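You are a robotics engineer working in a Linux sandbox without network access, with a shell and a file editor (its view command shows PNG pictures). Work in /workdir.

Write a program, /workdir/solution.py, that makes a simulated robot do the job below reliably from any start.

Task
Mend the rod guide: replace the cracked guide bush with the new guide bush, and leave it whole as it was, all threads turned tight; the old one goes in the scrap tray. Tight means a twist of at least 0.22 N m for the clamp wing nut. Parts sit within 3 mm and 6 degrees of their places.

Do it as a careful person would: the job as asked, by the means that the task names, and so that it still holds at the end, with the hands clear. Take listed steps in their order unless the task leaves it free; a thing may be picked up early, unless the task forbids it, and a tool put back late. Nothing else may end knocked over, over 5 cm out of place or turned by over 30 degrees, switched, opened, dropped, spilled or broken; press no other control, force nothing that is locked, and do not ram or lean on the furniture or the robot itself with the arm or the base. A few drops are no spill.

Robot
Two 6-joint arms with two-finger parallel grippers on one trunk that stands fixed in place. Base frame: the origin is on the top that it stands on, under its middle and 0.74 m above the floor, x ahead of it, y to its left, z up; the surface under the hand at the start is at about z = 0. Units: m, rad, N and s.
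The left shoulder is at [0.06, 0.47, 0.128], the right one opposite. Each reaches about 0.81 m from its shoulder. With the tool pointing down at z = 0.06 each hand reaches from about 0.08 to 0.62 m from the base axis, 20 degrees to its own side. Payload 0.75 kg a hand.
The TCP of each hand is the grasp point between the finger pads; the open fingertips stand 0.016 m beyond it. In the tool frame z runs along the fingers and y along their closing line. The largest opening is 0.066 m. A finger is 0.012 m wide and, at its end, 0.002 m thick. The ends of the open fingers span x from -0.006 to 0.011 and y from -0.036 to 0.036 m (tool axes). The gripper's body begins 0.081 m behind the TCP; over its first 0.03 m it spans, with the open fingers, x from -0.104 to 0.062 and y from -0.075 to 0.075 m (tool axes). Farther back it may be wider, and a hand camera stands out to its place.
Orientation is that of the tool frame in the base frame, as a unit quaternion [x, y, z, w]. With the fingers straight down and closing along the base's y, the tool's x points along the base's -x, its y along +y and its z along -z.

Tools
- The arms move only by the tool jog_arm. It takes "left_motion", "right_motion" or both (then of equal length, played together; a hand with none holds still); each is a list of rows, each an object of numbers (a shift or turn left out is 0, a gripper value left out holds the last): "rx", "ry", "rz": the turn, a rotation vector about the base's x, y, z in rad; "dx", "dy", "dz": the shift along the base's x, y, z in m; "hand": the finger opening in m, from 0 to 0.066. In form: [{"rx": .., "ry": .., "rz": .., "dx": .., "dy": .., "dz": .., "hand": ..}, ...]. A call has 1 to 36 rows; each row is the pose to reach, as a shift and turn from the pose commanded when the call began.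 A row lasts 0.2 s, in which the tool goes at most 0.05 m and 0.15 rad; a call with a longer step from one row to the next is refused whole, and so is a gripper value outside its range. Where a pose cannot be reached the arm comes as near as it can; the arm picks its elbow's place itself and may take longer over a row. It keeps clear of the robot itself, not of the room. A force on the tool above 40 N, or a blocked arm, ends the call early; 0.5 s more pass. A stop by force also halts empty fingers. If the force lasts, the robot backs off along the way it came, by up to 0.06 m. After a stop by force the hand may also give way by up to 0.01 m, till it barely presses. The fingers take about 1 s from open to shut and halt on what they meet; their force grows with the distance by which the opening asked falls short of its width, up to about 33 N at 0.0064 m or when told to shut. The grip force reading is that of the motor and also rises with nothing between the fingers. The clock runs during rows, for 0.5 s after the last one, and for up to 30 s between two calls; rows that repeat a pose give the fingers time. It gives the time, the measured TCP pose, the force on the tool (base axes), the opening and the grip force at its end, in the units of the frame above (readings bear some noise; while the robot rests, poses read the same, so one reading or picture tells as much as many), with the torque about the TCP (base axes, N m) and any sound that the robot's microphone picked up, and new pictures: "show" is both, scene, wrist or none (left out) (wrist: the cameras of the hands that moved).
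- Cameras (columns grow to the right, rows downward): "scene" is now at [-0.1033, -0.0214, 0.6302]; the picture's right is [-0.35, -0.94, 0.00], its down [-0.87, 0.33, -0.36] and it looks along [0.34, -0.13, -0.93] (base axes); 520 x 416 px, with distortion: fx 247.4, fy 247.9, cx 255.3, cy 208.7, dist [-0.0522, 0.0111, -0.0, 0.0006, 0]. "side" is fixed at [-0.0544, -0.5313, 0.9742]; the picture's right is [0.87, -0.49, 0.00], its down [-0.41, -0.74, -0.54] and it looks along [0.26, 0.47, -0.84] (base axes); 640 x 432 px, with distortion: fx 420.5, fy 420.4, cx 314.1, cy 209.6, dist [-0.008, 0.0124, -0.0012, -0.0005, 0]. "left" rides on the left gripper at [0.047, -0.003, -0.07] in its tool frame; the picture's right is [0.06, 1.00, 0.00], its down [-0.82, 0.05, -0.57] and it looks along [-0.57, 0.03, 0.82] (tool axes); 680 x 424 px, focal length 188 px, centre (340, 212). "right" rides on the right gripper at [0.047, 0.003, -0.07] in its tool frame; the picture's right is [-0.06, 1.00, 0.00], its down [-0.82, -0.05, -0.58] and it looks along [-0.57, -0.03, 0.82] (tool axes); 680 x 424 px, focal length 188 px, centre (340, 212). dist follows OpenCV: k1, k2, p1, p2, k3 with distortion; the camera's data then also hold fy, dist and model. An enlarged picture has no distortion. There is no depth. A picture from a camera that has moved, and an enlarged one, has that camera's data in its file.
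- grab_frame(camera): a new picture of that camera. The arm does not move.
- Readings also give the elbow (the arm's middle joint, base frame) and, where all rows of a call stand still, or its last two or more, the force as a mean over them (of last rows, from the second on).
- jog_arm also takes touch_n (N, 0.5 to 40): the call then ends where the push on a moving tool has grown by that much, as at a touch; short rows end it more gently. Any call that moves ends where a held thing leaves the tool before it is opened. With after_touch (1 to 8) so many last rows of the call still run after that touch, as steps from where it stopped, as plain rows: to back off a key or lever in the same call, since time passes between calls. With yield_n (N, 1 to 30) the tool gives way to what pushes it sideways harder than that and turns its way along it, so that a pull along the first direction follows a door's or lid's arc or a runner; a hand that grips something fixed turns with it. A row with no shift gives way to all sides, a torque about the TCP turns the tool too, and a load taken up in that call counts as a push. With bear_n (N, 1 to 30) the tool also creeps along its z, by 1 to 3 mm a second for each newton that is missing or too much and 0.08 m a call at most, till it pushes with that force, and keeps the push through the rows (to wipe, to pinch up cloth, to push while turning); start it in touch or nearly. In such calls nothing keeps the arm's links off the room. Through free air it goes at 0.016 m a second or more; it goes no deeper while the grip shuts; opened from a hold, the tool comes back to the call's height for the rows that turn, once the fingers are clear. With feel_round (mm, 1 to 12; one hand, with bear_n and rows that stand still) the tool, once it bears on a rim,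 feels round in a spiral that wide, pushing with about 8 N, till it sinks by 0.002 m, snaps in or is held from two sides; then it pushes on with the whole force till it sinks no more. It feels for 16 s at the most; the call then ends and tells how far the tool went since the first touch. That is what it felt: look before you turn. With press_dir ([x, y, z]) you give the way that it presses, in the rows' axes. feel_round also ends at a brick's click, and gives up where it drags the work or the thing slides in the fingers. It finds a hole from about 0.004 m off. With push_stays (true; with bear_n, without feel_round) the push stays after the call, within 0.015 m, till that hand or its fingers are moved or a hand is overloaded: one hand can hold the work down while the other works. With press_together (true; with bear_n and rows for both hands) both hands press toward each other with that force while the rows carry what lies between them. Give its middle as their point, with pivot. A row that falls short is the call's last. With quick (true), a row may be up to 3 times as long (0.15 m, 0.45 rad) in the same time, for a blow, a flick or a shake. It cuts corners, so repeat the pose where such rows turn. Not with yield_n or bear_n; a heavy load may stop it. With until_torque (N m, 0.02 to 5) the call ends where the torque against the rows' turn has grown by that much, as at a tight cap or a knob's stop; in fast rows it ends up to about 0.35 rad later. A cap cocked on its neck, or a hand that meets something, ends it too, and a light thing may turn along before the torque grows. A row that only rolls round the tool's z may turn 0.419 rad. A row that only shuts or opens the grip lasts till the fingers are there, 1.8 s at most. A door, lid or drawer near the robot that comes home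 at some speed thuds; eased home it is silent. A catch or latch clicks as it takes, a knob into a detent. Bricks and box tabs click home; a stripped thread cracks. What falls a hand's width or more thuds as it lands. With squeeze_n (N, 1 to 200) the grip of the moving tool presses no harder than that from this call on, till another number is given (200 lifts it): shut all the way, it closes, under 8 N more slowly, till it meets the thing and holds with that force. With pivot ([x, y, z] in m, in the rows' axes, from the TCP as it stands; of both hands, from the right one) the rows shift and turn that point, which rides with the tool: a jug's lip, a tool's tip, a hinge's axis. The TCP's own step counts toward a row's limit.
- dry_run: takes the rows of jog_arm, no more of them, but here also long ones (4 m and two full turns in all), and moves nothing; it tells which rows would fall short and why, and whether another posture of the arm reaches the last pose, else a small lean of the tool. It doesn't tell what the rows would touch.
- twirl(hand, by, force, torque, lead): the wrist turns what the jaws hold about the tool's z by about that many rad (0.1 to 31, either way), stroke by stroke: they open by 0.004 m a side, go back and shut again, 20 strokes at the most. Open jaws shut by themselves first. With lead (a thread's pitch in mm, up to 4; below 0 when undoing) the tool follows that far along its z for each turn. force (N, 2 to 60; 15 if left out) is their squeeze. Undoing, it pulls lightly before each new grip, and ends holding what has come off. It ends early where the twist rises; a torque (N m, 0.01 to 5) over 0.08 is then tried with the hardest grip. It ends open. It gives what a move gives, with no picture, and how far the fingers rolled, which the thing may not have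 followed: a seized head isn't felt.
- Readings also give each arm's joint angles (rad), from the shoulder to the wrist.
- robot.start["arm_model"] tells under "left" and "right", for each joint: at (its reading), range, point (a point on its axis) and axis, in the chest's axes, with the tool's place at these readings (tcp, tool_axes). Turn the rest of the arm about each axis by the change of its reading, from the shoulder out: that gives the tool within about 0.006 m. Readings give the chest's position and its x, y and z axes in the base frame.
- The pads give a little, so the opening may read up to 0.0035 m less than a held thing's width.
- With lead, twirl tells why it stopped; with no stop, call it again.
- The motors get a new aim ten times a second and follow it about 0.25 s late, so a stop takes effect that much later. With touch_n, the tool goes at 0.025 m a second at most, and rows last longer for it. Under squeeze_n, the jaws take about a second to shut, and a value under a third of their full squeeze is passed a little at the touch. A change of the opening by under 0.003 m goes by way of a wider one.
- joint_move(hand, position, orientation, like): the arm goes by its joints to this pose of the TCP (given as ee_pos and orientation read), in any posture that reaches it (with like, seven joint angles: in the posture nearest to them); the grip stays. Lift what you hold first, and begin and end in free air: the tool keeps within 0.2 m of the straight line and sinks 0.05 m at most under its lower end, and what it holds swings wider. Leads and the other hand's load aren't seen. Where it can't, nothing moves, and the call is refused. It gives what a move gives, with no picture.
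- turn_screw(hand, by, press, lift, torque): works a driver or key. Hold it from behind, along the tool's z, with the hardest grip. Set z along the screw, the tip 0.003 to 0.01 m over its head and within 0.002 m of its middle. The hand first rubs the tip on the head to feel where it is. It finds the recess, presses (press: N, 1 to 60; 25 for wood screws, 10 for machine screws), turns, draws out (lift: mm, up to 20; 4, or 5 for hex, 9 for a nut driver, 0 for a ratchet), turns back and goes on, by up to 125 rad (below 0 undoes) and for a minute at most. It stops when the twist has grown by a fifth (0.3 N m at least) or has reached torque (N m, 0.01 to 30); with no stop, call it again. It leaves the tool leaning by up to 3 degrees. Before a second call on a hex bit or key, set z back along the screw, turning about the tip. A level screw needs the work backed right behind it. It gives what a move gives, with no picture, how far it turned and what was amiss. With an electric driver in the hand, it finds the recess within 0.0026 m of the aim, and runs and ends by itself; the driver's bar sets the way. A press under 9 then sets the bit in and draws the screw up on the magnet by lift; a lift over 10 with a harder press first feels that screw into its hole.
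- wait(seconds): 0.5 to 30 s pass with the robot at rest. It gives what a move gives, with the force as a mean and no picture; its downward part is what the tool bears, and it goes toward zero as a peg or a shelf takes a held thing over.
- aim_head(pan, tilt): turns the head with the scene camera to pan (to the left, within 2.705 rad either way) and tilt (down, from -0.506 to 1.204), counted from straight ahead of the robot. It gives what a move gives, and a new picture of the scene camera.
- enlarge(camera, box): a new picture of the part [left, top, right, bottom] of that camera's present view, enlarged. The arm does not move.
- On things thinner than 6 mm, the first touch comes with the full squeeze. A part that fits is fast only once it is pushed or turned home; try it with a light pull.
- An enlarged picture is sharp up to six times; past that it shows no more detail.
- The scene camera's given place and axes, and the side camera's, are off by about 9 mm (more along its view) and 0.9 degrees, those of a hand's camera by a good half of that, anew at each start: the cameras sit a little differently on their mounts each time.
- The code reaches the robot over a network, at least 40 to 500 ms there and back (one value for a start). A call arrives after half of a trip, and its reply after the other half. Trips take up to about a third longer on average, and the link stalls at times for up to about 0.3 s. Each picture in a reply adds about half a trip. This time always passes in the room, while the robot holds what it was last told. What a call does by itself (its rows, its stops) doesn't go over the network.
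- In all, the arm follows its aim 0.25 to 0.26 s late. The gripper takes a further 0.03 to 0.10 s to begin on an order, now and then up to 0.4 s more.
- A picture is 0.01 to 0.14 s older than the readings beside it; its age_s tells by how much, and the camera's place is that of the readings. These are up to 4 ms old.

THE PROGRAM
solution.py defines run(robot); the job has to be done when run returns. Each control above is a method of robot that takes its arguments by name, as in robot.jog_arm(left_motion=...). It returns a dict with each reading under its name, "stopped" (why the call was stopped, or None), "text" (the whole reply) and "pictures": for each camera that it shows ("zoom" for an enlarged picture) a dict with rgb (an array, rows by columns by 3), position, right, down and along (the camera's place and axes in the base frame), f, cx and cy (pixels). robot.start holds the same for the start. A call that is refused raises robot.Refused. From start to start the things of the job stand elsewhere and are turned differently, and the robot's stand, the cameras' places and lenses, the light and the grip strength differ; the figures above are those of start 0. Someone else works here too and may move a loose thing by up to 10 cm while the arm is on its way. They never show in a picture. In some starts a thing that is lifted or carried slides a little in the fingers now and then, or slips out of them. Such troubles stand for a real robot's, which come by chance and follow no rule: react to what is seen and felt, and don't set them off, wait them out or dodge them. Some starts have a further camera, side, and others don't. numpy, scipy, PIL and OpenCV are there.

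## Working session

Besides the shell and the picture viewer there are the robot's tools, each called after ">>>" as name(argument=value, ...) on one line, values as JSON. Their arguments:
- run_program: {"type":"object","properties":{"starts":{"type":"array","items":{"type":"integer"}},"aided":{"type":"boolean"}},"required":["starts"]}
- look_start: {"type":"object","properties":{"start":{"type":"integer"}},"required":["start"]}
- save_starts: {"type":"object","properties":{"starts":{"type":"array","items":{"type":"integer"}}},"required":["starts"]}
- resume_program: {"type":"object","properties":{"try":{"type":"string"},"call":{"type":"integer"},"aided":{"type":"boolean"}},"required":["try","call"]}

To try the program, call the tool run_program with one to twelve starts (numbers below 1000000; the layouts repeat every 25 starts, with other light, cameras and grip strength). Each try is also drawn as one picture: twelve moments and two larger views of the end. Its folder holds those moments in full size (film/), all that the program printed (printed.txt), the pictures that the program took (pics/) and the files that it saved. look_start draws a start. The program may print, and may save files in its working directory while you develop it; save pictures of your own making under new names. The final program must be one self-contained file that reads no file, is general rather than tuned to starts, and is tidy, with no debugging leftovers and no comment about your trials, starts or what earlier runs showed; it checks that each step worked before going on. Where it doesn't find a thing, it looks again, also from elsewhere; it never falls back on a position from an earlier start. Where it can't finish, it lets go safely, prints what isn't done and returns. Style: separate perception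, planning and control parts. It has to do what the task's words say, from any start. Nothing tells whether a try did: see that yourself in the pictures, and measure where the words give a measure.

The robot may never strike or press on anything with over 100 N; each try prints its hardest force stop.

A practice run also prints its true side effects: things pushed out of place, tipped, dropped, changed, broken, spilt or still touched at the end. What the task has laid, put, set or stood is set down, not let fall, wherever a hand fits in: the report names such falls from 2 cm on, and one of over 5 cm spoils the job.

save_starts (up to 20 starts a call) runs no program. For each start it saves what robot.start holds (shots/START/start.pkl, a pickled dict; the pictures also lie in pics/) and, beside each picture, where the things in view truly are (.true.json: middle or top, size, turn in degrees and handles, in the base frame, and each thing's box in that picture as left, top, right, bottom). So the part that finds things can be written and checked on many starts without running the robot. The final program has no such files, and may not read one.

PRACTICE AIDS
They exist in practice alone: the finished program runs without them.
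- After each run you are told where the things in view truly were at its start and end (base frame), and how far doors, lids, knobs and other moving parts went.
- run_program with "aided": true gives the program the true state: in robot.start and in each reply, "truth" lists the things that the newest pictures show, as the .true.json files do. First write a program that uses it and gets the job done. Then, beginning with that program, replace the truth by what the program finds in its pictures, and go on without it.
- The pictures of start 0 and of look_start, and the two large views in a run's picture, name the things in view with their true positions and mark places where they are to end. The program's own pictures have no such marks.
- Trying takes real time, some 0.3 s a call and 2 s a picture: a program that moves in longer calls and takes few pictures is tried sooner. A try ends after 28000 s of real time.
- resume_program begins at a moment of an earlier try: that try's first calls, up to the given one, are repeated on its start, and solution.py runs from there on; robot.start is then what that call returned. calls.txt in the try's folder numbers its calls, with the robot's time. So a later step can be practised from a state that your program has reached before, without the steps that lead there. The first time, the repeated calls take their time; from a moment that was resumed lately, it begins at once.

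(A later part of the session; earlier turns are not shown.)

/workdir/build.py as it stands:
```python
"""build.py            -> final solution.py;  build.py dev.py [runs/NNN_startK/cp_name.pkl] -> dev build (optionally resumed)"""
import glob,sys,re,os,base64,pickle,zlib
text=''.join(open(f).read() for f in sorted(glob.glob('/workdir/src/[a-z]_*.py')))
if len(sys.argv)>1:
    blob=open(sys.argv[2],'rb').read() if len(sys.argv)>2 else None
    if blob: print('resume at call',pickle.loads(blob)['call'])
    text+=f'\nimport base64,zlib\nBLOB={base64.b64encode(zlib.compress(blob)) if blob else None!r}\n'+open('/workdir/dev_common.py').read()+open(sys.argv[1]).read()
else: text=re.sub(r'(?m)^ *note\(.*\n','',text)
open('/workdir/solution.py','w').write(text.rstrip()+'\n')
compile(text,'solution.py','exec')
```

```bash
cd /workdir && cat dev1.py | head -60 && ls src && wc -l src/*.py
```

```text
STEP=[0]; DROPS=0; LAST=99
def inject(job,robot):
    """dev only: opens the fingers part of the way along a carry, once in each step named in DROPS"""
    rng=np.random.default_rng(int(robot.start['pictures']['right']['rgb'].sum())); left=list(DROPS if isinstance(DROPS,list) else rng.choice([1,2,3,5,6,8,9,10],DROPS,replace=False)); note("drops in",left); travel=Handling.travel
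    def dropping(s,hand,goal,**o):
        part=s.load(hand); here=hand.pose
        if part and part.grasp.proper and STEP[0] in left and norm((goal-here)[:2,3])>0.04:
            left.remove(STEP[0]); t=rng.uniform(0,1)**1.3
            A,B=[raised(T,max(s.CLEAR-s.lowest(hand,T),0)) for T in(here,goal)]
            mid=pose(A[:3,3]+t*(B-A)[:3,3],turn(t*turn_vector(B@inv(A)))@A[:3,:3]@turn(rng.normal(0,.12,3)))
            hand.go(A,mid); hand.grip(hand.opening+0.008); hand.grip(0.0); note('DROP',part.name,round(t,2),np.round(apply(inv(s.bench.guide.pose),part.middle)*1e3))
            raise Trouble('dropped on purpose')
        return travel(s,hand,goal,**o)
    Handling.travel=dropping
def run(robot):
    robot,link,job,first=begin(robot)
    if DROPS: inject(job,robot)
    try:
        for i,(name,f) in list(enumerate(job.steps()))[first:LAST]:
            note('=====',i,name,link.readings['time_s']); STEP[0]=i; job.attempt(f)
            note('truth',truthline(link,job))
            pickle.dump({**freeze(job),'next':i+1},open(f'cp_{i}.pkl','wb'))
        print('done')
    except Trouble as t: print('gave up:',i,t); note('GAVE UP',t); job.give_up()
    finally: robot.save()
a_geom.py
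b_shapes.py
c_models.py
d_view.py
e_sight.py
f_bench.py
g_chain.py
h_estimate.py
i_plan.py
k_arm.py
l_hand.py
m_skills.py
n_job.py
z_main.py
    81 src/a_geom.py
   167 src/b_shapes.py
   154 src/c_models.py
   263 src/d_view.py
   118 src/e_sight.py
   210 src/f_bench.py
    68 src/g_chain.py
    68 src/h_estimate.py
   278 src/i_plan.py
   140 src/k_arm.py
   179 src/l_hand.py
   397 src/m_skills.py
   187 src/n_job.py
    13 src/z_main.py
  2323 total
```

```bash
cd /workdir && python3 build.py && python3 chk.py && cp solution.py tmp/final_pre029.py && python3 build.py dev1.py && tail -5 solution.py
```

```text
unknown names []
unknown attrs ['Refused']
unused []
long lines []
2303 lines
            note('truth',truthline(link,job))
            pickle.dump({**freeze(job),'next':i+1},open(f'cp_{i}.pkl','wb'))
        print('done')
    except Trouble as t: print('gave up:',i,t); note('GAVE UP',t); job.give_up()
    finally: robot.save()
```

>>> run_program(starts=[37,43,45,48,62,68,70,73], aided=true)

```text
start 37: the program ran to its end; ended at 1007 s after 470 calls; force stops 0; side effects: none; picture: runs/030_start37/film.png
truly, at the start (base frame, m): rod guide middle [0.261, -0.017, 0.038], turned -54.0 degrees; new guide bush middle [0.154, 0.24, 0.027], turned 176.0 degrees; shift rod middle [0.27, -0.031, 0.042], turned -54.0 degrees; bush clamp middle [0.237, 0.015, 0.051], turned -54.0 degrees; clamp wing nut middle [0.203, -0.01, 0.071], turned -54.0 degrees; clamp wing nut middle [0.271, 0.04, 0.071], turned -54.0 degrees; cracked guide bush middle [0.237, 0.015, 0.042], turned -54.0 degrees; scrap tray top [0.056, -0.247, 0.004], turned -95.0 degrees; rod guide leaflet middle [0.535, -0.018, 0.133], turned -103.0 degrees; first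 cream parts board middle [0.21, 0.263, 0.013], turned -99.0 degrees; scrap tray middle [0.056, -0.247, 0.015], turned -95.0 degrees; folded work t-shirt middle [0.387, -0.544, 0.029], turned -89.0 degrees; folded work t-shirt middle [0.404, -0.539, 0.009], turned -91.0 degrees
truly, at the end (base frame, m): rod guide middle [0.261, -0.017, 0.038], turned -54.0 degrees; new guide bush middle [0.237, 0.015, 0.042], turned 126.0 degrees; shift rod middle [0.271, -0.031, 0.042], turned -54.0 degrees; bush clamp middle [0.237, 0.016, 0.051], turned -54.0 degrees; clamp wing nut middle [0.203, -0.01, 0.071], turned 44.0 degrees; clamp wing nut middle [0.271, 0.04, 0.071], turned 83.0 degrees; cracked guide bush middle [0.048, -0.232, 0.021], turned -6.0 degrees; scrap tray top [0.056, -0.247, 0.004], turned -95.0 degrees; first cream parts board middle [0.21, 0.263, 0.013], turned -99.0 degrees; scrap tray middle [0.056, -0.247, 0.015], turned -95.0 degrees; folded work t-shirt middle [0.387, -0.544, 0.029], turned -89.0 degrees; folded work t-shirt middle [0.404, -0.539, 0.009], turned -91.0 degrees; blue work t-shirt middle [0.404, 0.607, 0.048], its own corners (two of the hem, then the upper outer ends) [[0.42, 0.631, 0.071], [0.314, 0.581, 0.005], [0.39, 0.624, 0.005], [0.468, 0.489, 0.005]], the middle of its top edge [0.419, 0.561, 0.01], 13% lying open; wash basket middle [0.398, 0.6, 0.02], turned -90.0 degrees
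done

start 43: the program ran to its end; ended at 959 s after 481 calls; force stops 0; side effects: none; picture: runs/030_start43/film.png
truly, at the start (base frame, m): rod guide middle [0.176, 0.038, 0.038], turned -78.0 degrees; new guide bush middle [0.034, 0.175, 0.027], turned 7.0 degrees; shift rod middle [0.179, 0.021, 0.042], turned -78.0 degrees; bush clamp middle [0.167, 0.077, 0.051], turned -78.0 degrees; clamp wing nut middle [0.126, 0.068, 0.071], turned -78.0 degrees; clamp wing nut middle [0.208, 0.086, 0.071], turned -78.0 degrees; cracked guide bush middle [0.167, 0.077, 0.042], turned -78.0 degrees; scrap tray top [0.102, -0.257, 0.004], turned -95.0 degrees; rod guide leaflet middle [0.493, 0.106, 0.133], turned -91.0 degrees; first cream parts board middle [0.13, 0.285, 0.013], turned -90.0 degrees; scrap tray middle [0.102, -0.257, 0.015], turned -95.0 degrees
truly, at the end (base frame, m): rod guide middle [0.175, 0.038, 0.038], turned -78.0 degrees; new guide bush middle [0.167, 0.077, 0.042], turned 102.0 degrees; shift rod middle [0.179, 0.021, 0.042], turned -78.0 degrees; bush clamp middle [0.167, 0.077, 0.051], turned -78.0 degrees; clamp wing nut middle [0.126, 0.068, 0.071], turned -104.0 degrees; clamp wing nut middle [0.208, 0.086, 0.071], turned -122.0 degrees; cracked guide bush middle [0.105, -0.259, 0.021], turned -6.0 degrees; scrap tray top [0.102, -0.257, 0.004], turned -95.0 degrees; first cream parts board middle [0.13, 0.285, 0.013], turned -90.0 degrees; scrap tray middle [0.102, -0.257, 0.015], turned -95.0 degrees; folded work t-shirt middle [0.387, -0.544, 0.029], turned -89.0 degrees; folded work t-shirt middle [0.404, -0.539, 0.009], turned -91.0 degrees; rod guide leaflet middle [0.493, 0.106, 0.133], turned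 -91.0 degrees; blue work t-shirt middle [0.404, 0.607, 0.048], its own corners (two of the hem, then the upper outer ends) [[0.42, 0.631, 0.071], [0.314, 0.581, 0.005], [0.39, 0.624, 0.005], [0.468, 0.49, 0.005]], the middle of its top edge [0.419, 0.562, 0.01], 13% lying open; wash basket middle [0.398, 0.6, 0.02], turned -90.0 degrees
done

start 45: the program ran to its end; ended at 981 s after 477 calls; force stops 0; side effects: none; picture: runs/030_start45/film.png
truly, at the start (base frame, m): rod guide middle [0.258, -0.011, 0.038], turned -92.0 degrees; new guide bush middle [0.127, 0.016, 0.017], turned -87.0 degrees; shift rod middle [0.257, -0.027, 0.042], turned -92.0 degrees; bush clamp middle [0.259, 0.029, 0.051], turned -92.0 degrees; clamp wing nut middle [0.217, 0.03, 0.071], turned -92.0 degrees; clamp wing nut middle [0.301, 0.028, 0.071], turned -92.0 degrees; cracked guide bush middle [0.259, 0.029, 0.042], turned -92.0 degrees; scrap tray top [0.114, -0.28, 0.004], turned -54.0 degrees; folded work t-shirt middle [0.387, -0.594, 0.029], turned -89.0 degrees; rod guide leaflet middle [0.513, 0.005, 0.133], turned -96.0 degrees; folded work t-shirt middle [0.404, -0.589, 0.009], turned -91.0 degrees; first cream parts board middle [0.097, 0.241, 0.013], turned -88.0 degrees; scrap tray middle [0.114, -0.28, 0.015], turned -54.0 degrees
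truly, at the end (base frame, m): rod guide middle [0.257, -0.011, 0.038], turned -91.0 degrees; new guide bush middle [0.259, 0.029, 0.042], turned 88.0 degrees; shift rod middle [0.257, -0.028, 0.042], turned -92.0 degrees; bush clamp middle [0.259, 0.03, 0.051], turned -92.0 degrees; clamp wing nut middle [0.217, 0.03, 0.071], turned 64.0 degrees; clamp wing nut middle [0.3, 0.028, 0.071], turned 104.0 degrees; cracked guide bush middle [0.114, -0.277, 0.021], turned -53.0 degrees; scrap tray top [0.114, -0.28, 0.004], turned -54.0 degrees; scrap tray middle [0.114, -0.28, 0.015], turned -54.0 degrees; first cream parts board middle [0.097, 0.241, 0.013], turned -88.0 degrees; blue work t-shirt middle [0.404, 0.557, 0.048], its own corners (two of the hem, then the upper outer ends) [[0.42, 0.581, 0.071], [0.314, 0.531, 0.005], [0.39, 0.574, 0.005], [0.468, 0.439, 0.005]], the middle of its top edge [0.419, 0.511, 0.01], 13% lying open; wash basket middle [0.398, 0.55, 0.02], turned -90.0 degrees; folded work t-shirt middle [0.387, -0.594, 0.029], turned -89.0 degrees; folded work t-shirt middle [0.404, -0.589, 0.009], turned -91.0 degrees
done

start 48: the program ran to its end; ended at 1051 s after 456 calls; force stops 0; side effects: none; picture: runs/030_start48/film.png
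truly, at the start (base frame, m): rod guide middle [0.288, -0.03, 0.038], turned -84.0 degrees; new guide bush middle [0.124, 0.035, 0.017], turned -167.0 degrees; shift rod middle [0.29, -0.046, 0.042], turned -84.0 degrees; bush clamp middle [0.284, 0.01, 0.051], turned -84.0 degrees; clamp wing nut middle [0.242, 0.005, 0.071], turned -84.0 degrees; clamp wing nut middle [0.326, 0.014, 0.071], turned -84.0 degrees; cracked guide bush middle [0.284, 0.01, 0.042], turned -84.0 degrees; scrap tray top [0.064, -0.172, 0.004], turned -97.0 degrees; rod guide leaflet middle [0.515, 0.068, 0.133], turned -93.0 degrees; first cream parts board middle [0.228, 0.257, 0.013], turned -74.0 degrees; scrap tray middle [0.064, -0.172, 0.015], turned -97.0 degrees; folded work t-shirt middle [0.387, -0.544, 0.029], turned -89.0 degrees; folded work t-shirt middle [0.404, -0.539, 0.009], turned -91.0 degrees
truly, at the end (base frame, m): rod guide middle [0.288, -0.03, 0.038], turned -84.0 degrees; new guide bush middle [0.284, 0.01, 0.042], turned 96.0 degrees; shift rod middle [0.29, -0.047, 0.042], turned -84.0 degrees; bush clamp middle [0.284, 0.01, 0.051], turned -84.0 degrees; clamp wing nut middle [0.242, 0.005, 0.071], turned -157.0 degrees; clamp wing nut middle [0.326, 0.014, 0.071], turned -82.0 degrees; cracked guide bush middle [0.064, -0.17, 0.021], turned -7.0 degrees; scrap tray top [0.064, -0.172, 0.004], turned -97.0 degrees; first cream parts board middle [0.228, 0.257, 0.013], turned -74.0 degrees; scrap tray middle [0.064, -0.172, 0.015], turned -97.0 degrees; folded work t-shirt middle [0.387, -0.544, 0.029], turned -89.0 degrees; folded work t-shirt middle [0.404, -0.539, 0.009], turned -91.0 degrees; blue work t-shirt middle [0.404, 0.607, 0.048], its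 own corners (two of the hem, then the upper outer ends) [[0.42, 0.631, 0.071], [0.314, 0.581, 0.005], [0.39, 0.624, 0.005], [0.468, 0.489, 0.005]], the middle of its top edge [0.419, 0.561, 0.01], 13% lying open; wash basket middle [0.398, 0.6, 0.02], turned -90.0 degrees; rod guide leaflet middle [0.515, 0.068, 0.133], turned -93.0 degrees
done

start 62: the program ran to its end; ended at 959 s after 476 calls; force stops 0; side effects: none; picture: runs/030_start62/film.png
truly, at the start (base frame, m): rod guide middle [0.261, -0.017, 0.038], turned -54.0 degrees; new guide bush middle [0.154, 0.24, 0.027], turned 176.0 degrees; shift rod middle [0.27, -0.031, 0.042], turned -54.0 degrees; bush clamp middle [0.237, 0.015, 0.051], turned -54.0 degrees; clamp wing nut middle [0.203, -0.01, 0.071], turned -54.0 degrees; clamp wing nut middle [0.271, 0.04, 0.071], turned -54.0 degrees; cracked guide bush middle [0.237, 0.015, 0.042], turned -54.0 degrees; scrap tray top [0.056, -0.247, 0.004], turned -95.0 degrees; rod guide leaflet middle [0.535, -0.017, 0.133], turned -103.0 degrees; first cream parts board middle [0.21, 0.263, 0.013], turned -99.0 degrees; scrap tray middle [0.056, -0.247, 0.015], turned -95.0 degrees; folded work t-shirt middle [0.387, -0.544, 0.029], turned -89.0 degrees; folded work t-shirt middle [0.404, -0.539, 0.009], turned -91.0 degrees
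truly, at the end (base frame, m): rod guide middle [0.261, -0.017, 0.038], turned -54.0 degrees; new guide bush middle [0.237, 0.015, 0.042], turned 126.0 degrees; shift rod middle [0.271, -0.031, 0.042], turned -54.0 degrees; bush clamp middle [0.237, 0.016, 0.051], turned -54.0 degrees; clamp wing nut middle [0.203, -0.01, 0.071], turned -5.0 degrees; clamp wing nut middle [0.271, 0.04, 0.071], turned -139.0 degrees; cracked guide bush middle [0.054, -0.247, 0.021], turned -4.0 degrees; scrap tray top [0.056, -0.247, 0.004], turned -95.0 degrees; first cream parts board middle [0.21, 0.263, 0.013], turned -99.0 degrees; scrap tray middle [0.056, -0.247, 0.015], turned -95.0 degrees; folded work t-shirt middle [0.387, -0.544, 0.029], turned -89.0 degrees; folded work t-shirt middle [0.404, -0.539, 0.009], turned -91.0 degrees; blue work t-shirt middle [0.404, 0.607, 0.048], its own corners (two of the hem, then the upper outer ends) [[0.42, 0.631, 0.071], [0.314, 0.581, 0.005], [0.39, 0.624, 0.005], [0.468, 0.49, 0.005]], the middle of its top edge [0.419, 0.562, 0.01], 13% lying open; wash basket middle [0.398, 0.6, 0.02], turned -90.0 degrees
done

start 68: the program ran to its end; ended at 1179 s after 501 calls; force stops 0; side effects: none; picture: runs/030_start68/film.png
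truly, at the start (base frame, m): rod guide middle [0.176, 0.038, 0.038], turned -78.0 degrees; new guide bush middle [0.034, 0.175, 0.027], turned 7.0 degrees; shift rod middle [0.179, 0.021, 0.042], turned -78.0 degrees; bush clamp middle [0.167, 0.077, 0.051], turned -78.0 degrees; clamp wing nut middle [0.126, 0.068, 0.071], turned -78.0 degrees; clamp wing nut middle [0.208, 0.086, 0.071], turned -78.0 degrees; cracked guide bush middle [0.167, 0.077, 0.042], turned -78.0 degrees; scrap tray top [0.102, -0.257, 0.004], turned -95.0 degrees; rod guide leaflet middle [0.493, 0.106, 0.133], turned -91.0 degrees; first cream parts board middle [0.13, 0.285, 0.013], turned -90.0 degrees; scrap tray middle [0.102, -0.257, 0.015], turned -95.0 degrees
truly, at the end (base frame, m): rod guide middle [0.175, 0.038, 0.038], turned -78.0 degrees; new guide bush middle [0.167, 0.077, 0.042], turned 102.0 degrees; shift rod middle [0.179, 0.02, 0.042], turned -78.0 degrees; bush clamp middle [0.167, 0.077, 0.051], turned -78.0 degrees; clamp wing nut middle [0.126, 0.068, 0.071], turned -103.0 degrees; clamp wing nut middle [0.208, 0.086, 0.071], turned -107.0 degrees; cracked guide bush middle [0.096, -0.253, 0.021], turned -5.0 degrees; scrap tray top [0.102, -0.256, 0.004], turned -95.0 degrees; first cream parts board middle [0.13, 0.285, 0.013], turned -90.0 degrees; scrap tray middle [0.102, -0.256, 0.015], turned -95.0 degrees; folded work t-shirt middle [0.387, -0.544, 0.029], turned -89.0 degrees; folded work t-shirt middle [0.404, -0.539, 0.009], turned -91.0 degrees; blue work t-shirt middle [0.404, 0.607, 0.048], its own corners (two of the hem, then the upper outer ends) [[0.42, 0.631, 0.071], [0.314, 0.581, 0.005], [0.39, 0.624, 0.005], [0.468, 0.49, 0.005]],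 the middle of its top edge [0.419, 0.562, 0.01], 13% lying open; rod guide leaflet middle [0.493, 0.106, 0.133], turned -91.0 degrees; wash basket middle [0.398, 0.6, 0.02], turned -90.0 degrees
done

start 70: the program ran to its end; ended at 958 s after 499 calls; force stops 0; side effects: none; picture: runs/030_start70/film.png
truly, at the start (base frame, m): rod guide middle [0.258, -0.011, 0.038], turned -92.0 degrees; new guide bush middle [0.127, 0.016, 0.017], turned -87.0 degrees; shift rod middle [0.257, -0.027, 0.042], turned -92.0 degrees; bush clamp middle [0.259, 0.029, 0.051], turned -92.0 degrees; clamp wing nut middle [0.217, 0.03, 0.071], turned -92.0 degrees; clamp wing nut middle [0.301, 0.028, 0.071], turned -92.0 degrees; cracked guide bush middle [0.259, 0.029, 0.042], turned -92.0 degrees; scrap tray top [0.114, -0.28, 0.004], turned -54.0 degrees; folded work t-shirt middle [0.387, -0.594, 0.029], turned -89.0 degrees; rod guide leaflet middle [0.513, 0.005, 0.133], turned -96.0 degrees; folded work t-shirt middle [0.404, -0.589, 0.009], turned -91.0 degrees; first cream parts board middle [0.097, 0.241, 0.013], turned -88.0 degrees; scrap tray middle [0.114, -0.28, 0.015], turned -54.0 degrees
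truly, at the end (base frame, m): rod guide middle [0.258, -0.011, 0.038], turned -92.0 degrees; new guide bush middle [0.259, 0.03, 0.042], turned -91.0 degrees; shift rod middle [0.257, -0.028, 0.042], turned -91.0 degrees; bush clamp middle [0.259, 0.03, 0.051], turned -92.0 degrees; clamp wing nut middle [0.217, 0.03, 0.071], turned 64.0 degrees; clamp wing nut middle [0.301, 0.028, 0.071], turned 107.0 degrees; cracked guide bush middle [0.113, -0.279, 0.021], turned -54.0 degrees; scrap tray top [0.114, -0.28, 0.004], turned -54.0 degrees; scrap tray middle [0.114, -0.28, 0.015], turned -54.0 degrees; first cream parts board middle [0.097, 0.241, 0.013], turned -88.0 degrees; blue work t-shirt middle [0.404, 0.557, 0.048], its own corners (two of the hem, then the upper outer ends) [[0.42, 0.581, 0.071], [0.314, 0.531, 0.005], [0.39, 0.574, 0.005], [0.468, 0.439, 0.005]], the middle of its top edge [0.419, 0.511, 0.01], 13% lying open; wash basket middle [0.398, 0.55, 0.02], turned -90.0 degrees; folded work t-shirt middle [0.387, -0.594, 0.029], turned -89.0 degrees; folded work t-shirt middle [0.404, -0.589, 0.009], turned -91.0 degrees
done

start 73: the program ran to its end; ended at 248 s after 111 calls; force stops 0; side effects: none; picture: runs/030_start73/film.png
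truly, at the start (base frame, m): rod guide middle [0.288, -0.03, 0.038], turned -84.0 degrees; new guide bush middle [0.124, 0.035, 0.017], turned -167.0 degrees; shift rod middle [0.29, -0.046, 0.042], turned -84.0 degrees; bush clamp middle [0.284, 0.01, 0.051], turned -84.0 degrees; clamp wing nut middle [0.242, 0.005, 0.071], turned -84.0 degrees; clamp wing nut middle [0.326, 0.015, 0.071], turned -84.0 degrees; cracked guide bush middle [0.284, 0.01, 0.042], turned -84.0 degrees; scrap tray top [0.065, -0.172, 0.004], turned -97.0 degrees; rod guide leaflet middle [0.515, 0.068, 0.133], turned -93.0 degrees; first cream parts board middle [0.228, 0.257, 0.013], turned -74.0 degrees; scrap tray middle [0.065, -0.172, 0.015], turned -97.0 degrees
truly, at the end (base frame, m): rod guide middle [0.288, -0.03, 0.038], turned -84.0 degrees; new guide bush middle [0.124, 0.035, 0.017], turned -167.0 degrees; shift rod middle [0.29, -0.046, 0.042], turned -84.0 degrees; bush clamp middle [0.284, 0.01, 0.051], turned -84.0 degrees; clamp wing nut middle [0.161, -0.006, 0.012], turned 59.0 degrees; clamp wing nut middle [0.326, 0.015, 0.071], turned -84.0 degrees; cracked guide bush middle [0.284, 0.01, 0.042], turned -84.0 degrees; scrap tray top [0.065, -0.172, 0.004], turned -97.0 degrees; first cream parts board middle [0.228, 0.257, 0.013], turned -74.0 degrees; scrap tray middle [0.065, -0.172, 0.015], turned -97.0 degrees; folded work t-shirt middle [0.387, -0.544, 0.029], turned -89.0 degrees; folded work t-shirt middle [0.404, -0.539, 0.009], turned -91.0 degrees; blue work t-shirt middle [0.404, 0.607, 0.048], its own corners (two of the hem, then the upper outer ends) [[0.42, 0.631, 0.071], [0.314, 0.581, 0.005], [0.39, 0.624, 0.005], [0.468, 0.49, 0.005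]], the middle of its top edge [0.419, 0.562, 0.01], 13% lying open; wash basket middle [0.398, 0.6, 0.02], turned -90.0 degrees; rod guide leaflet middle [0.515, 0.068, 0.133], turned -93.0 degrees
gave up: 2 the place of the wing nut is out of reach
```

```bash
cd /workdir && grep -E "TROUBLE|STOP|GAVE" runs/030_*/log.txt | cut -c1-220; tail -40 runs/030_start73/log.txt | cut -c1-260
```

```text
runs/030_start45/log.txt:195 TROUBLE the new bush is not where it was
runs/030_start48/log.txt:193 TROUBLE the new bush is not where it was
runs/030_start48/log.txt:242 TROUBLE the clamp is not where it was
runs/030_start68/log.txt:185 STOP stopped in row 6 (right hand): the held thing left the tool; the commanded pose is now the measured one ['left_gripper_force: 0.0', 'right_width: 0.0', 'right_gripper_force: 24.2', 'stop
runs/030_start68/log.txt:185 TROUBLE the right arm was stopped (stopped in row 6 (right hand): the held thing left the tool; the commanded pose is now the measured one)
runs/030_start68/log.txt:186 STOP stopped in row 1 (right hand): the held thing left the tool; the commanded pose is now the measured one ['left_gripper_force: 0.2', 'right_width: 0.0', 'right_gripper_force: 25.1', 'stop
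runs/030_start68/log.txt:186 TROUBLE the left arm was stopped (stopped in row 1 (right hand): the held thing left the tool; the commanded pose is now the measured one)
runs/030_start70/log.txt:199 TROUBLE the new bush is not where it was
runs/030_start73/log.txt:78 TROUBLE the place of the wing nut is out of reach
runs/030_start73/log.txt:82 TROUBLE the place of the wing nut is out of reach
runs/030_start73/log.txt:86 TROUBLE the place of the wing nut is out of reach
runs/030_start73/log.txt:90 TROUBLE the place of the wing nut is out of reach
runs/030_start73/log.txt:94 TROUBLE the place of the wing nut is out of reach
runs/030_start73/log.txt:98 TROUBLE the place of the wing nut is out of reach
runs/030_start73/log.txt:102 TROUBLE the place of the wing nut is out of reach
runs/030_start73/log.txt:106 TROUBLE the place of the wing nut is out of reach
runs/030_start73/log.txt:106 GAVE UP the place of the wing nut is out of reach
82 TROUBLE the place of the wing nut is out of reach
85    arm [-1 -1 1 0 1 -1] [2.5 -0.8 1.1 2.4 0.8 -0.7] [-1.4 3.3 -0 1 -1.7 -0.3] [4.3 13.2 7.4 1.9 1.9 5.4]
85 go right [-1.12 0.25 -0.14 0.04 0.15 0.18]
86    arm [1 1 -1 0 1 -1] [-2.1 3.3 -1 -2.4 3.8 0.2] [-0.2 1.2 0.2 1.2 -2.3 -0.3] [4.4 13.1 7.3 1.9 1.9 5.4]
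86 go right [1.09 -1.03 -1.14 -0.37 0.03 -0.12]
86 sight 0.93 313 [0.48 -0.09 0.65 -0.15 -0.3 -0.16]
86 TROUBLE the place of the wing nut is out of reach
89    arm [-1 -1 1 0 1 1] [-1.3 7.3 1.6 -0.6 -0.5 4.8] [0.7 -3.8 -0.5 1.3 -2.2 -0.7] [4.3 13.4 7.3 1.9 1.9 5.2]
89 go right [0.45 -0.08 -2.02 -0.42 0.27 -0.35]
90    arm [1 1 -1 0 1 -1] [-3.8 -6.7 6.1 4.6 -3.2 -4.2] [3 0.4 -2.9 0.9 -1.6 -0.2] [4.4 13.7 7.5 1.9 1.9 5.1]
90 go right [0.16 -1.21 1.15 0.32 0.13 0.01]
90 sight 0.93 286 [0.66 -0.32 0.28 0.02 -0.26 -0.03]
90 TROUBLE the place of the wing nut is out of reach
93    arm [-1 -1 1 0 1 -1] [2.2 -1.9 -5 -1.2 -1.6 -1.6] [2 1.6 -0.6 1 -1.2 -0.1] [4.5 13.6 7.7 1.9 1.9 5]
93 go right [0.66 1.2 1.91 0.35 -0.35 0.22]
94    arm [1 1 -1 0 1 1] [1.8 -0.2 1.3 0.2 3.5 -0] [0.9 1.9 -1.3 0.9 -2 -0.1] [4.4 13.6 7.7 1.9 1.9 5]
94 go right [-1.22 -0.59 -0.29 -0.23 0.13 0.11]
94 sight 0.93 299 [-0.29 0.52 -1.42 0.11 -0.02 0.17]
94 TROUBLE the place of the wing nut is out of reach
97    arm [-1 -1 1 0 1 -1] [-5.9 2 -1.1 -1.2 -3.4 -6.9] [3.3 0.9 -0.9 1 -1.4 0.7] [4.3 13.6 7.8 1.9 1.9 4.9]
97 go right [1.84 -0.01 -0.1 0.07 -0.14 0.06]
98    arm [1 1 -1 0 1 -1] [2 3.9 -2.6 -0.1 0.7 -0.3] [2.1 -1.7 0.1 1.1 -1.6 0.8] [4.3 13.5 7.7 1.9 1.9 4.9]
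98 go right [-0.67 1.03 -0.97 -0.09 0.09 0.13]
98 sight 0.91 300 [-0.48 -0.36 0.7 -0.07 -0.13 -0.14]
98 TROUBLE the place of the wing nut is out of reach
101    arm [-1 -1 1 0 1 1] [2.1 -1.8 -0.4 -0.3 4 4] [1.4 -0.8 0.4 1.1 -2.3 0.3] [4.3 13.5 7.7 1.9 1.9 4.8]
101 go right [-0.83 -0.47 0.51 -0.09 0.05 -0.11]
102    arm [1 1 -1 0 1 -1] [3.6 -5.6 5.5 2.7 0.2 2.4] [-0.7 3.1 -2 0.9 -2.4 -0.1] [4.2 13.6 7.8 1.9 1.9 4.8]
102 go right [-2.7 -0.39 0.86 0.08 0.15 0.06]
102 sight 0.92 285 [0.47 -0.64 0.53 -0.02 -0.19 -0.05]
102 TROUBLE the place of the wing nut is out of reach
105    arm [-1 -1 1 0 1 -1] [-0.1 3.6 -2.5 -3.7 -5.2 -0.1] [-0.7 0.8 -0.9 1.2 -1.3 -0.1] [4.2 13.7 7.9 1.9 1.9 4.8]
105 go right [1.82 1.06 0 0.06 -0.31 0.01]
106    arm [1 1 -1 0 1 1] [-0.4 4.5 -9.4 2.4 6.4 3.8] [-0.7 -1.8 2.9 0.8 -2.8 -0.6] [4.3 13.5 7.7 1.9 1.9 4.7]
106 go right [0.12 1.05 0.79 -0.02 0.17 -0.25]
106 sight 0.94 308 [0.17 0.5 -0.94 0.07 -0.07 0.14]
106 TROUBLE the place of the wing nut is out of reach
106 GAVE UP the place of the wing nut is out of reach
109    arm [-1 -1 1 0 1 -1] [-4.5 -4.5 3 -1.2 -1 -3.6] [1.3 1.5 1.5 0.9 -2.7 -0.2] [4.2 13.4 7.7 1.9 1.9 4.7]
109 go right [0.47 -1.3 0.06 0.08 -0.15 -0.05]
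```

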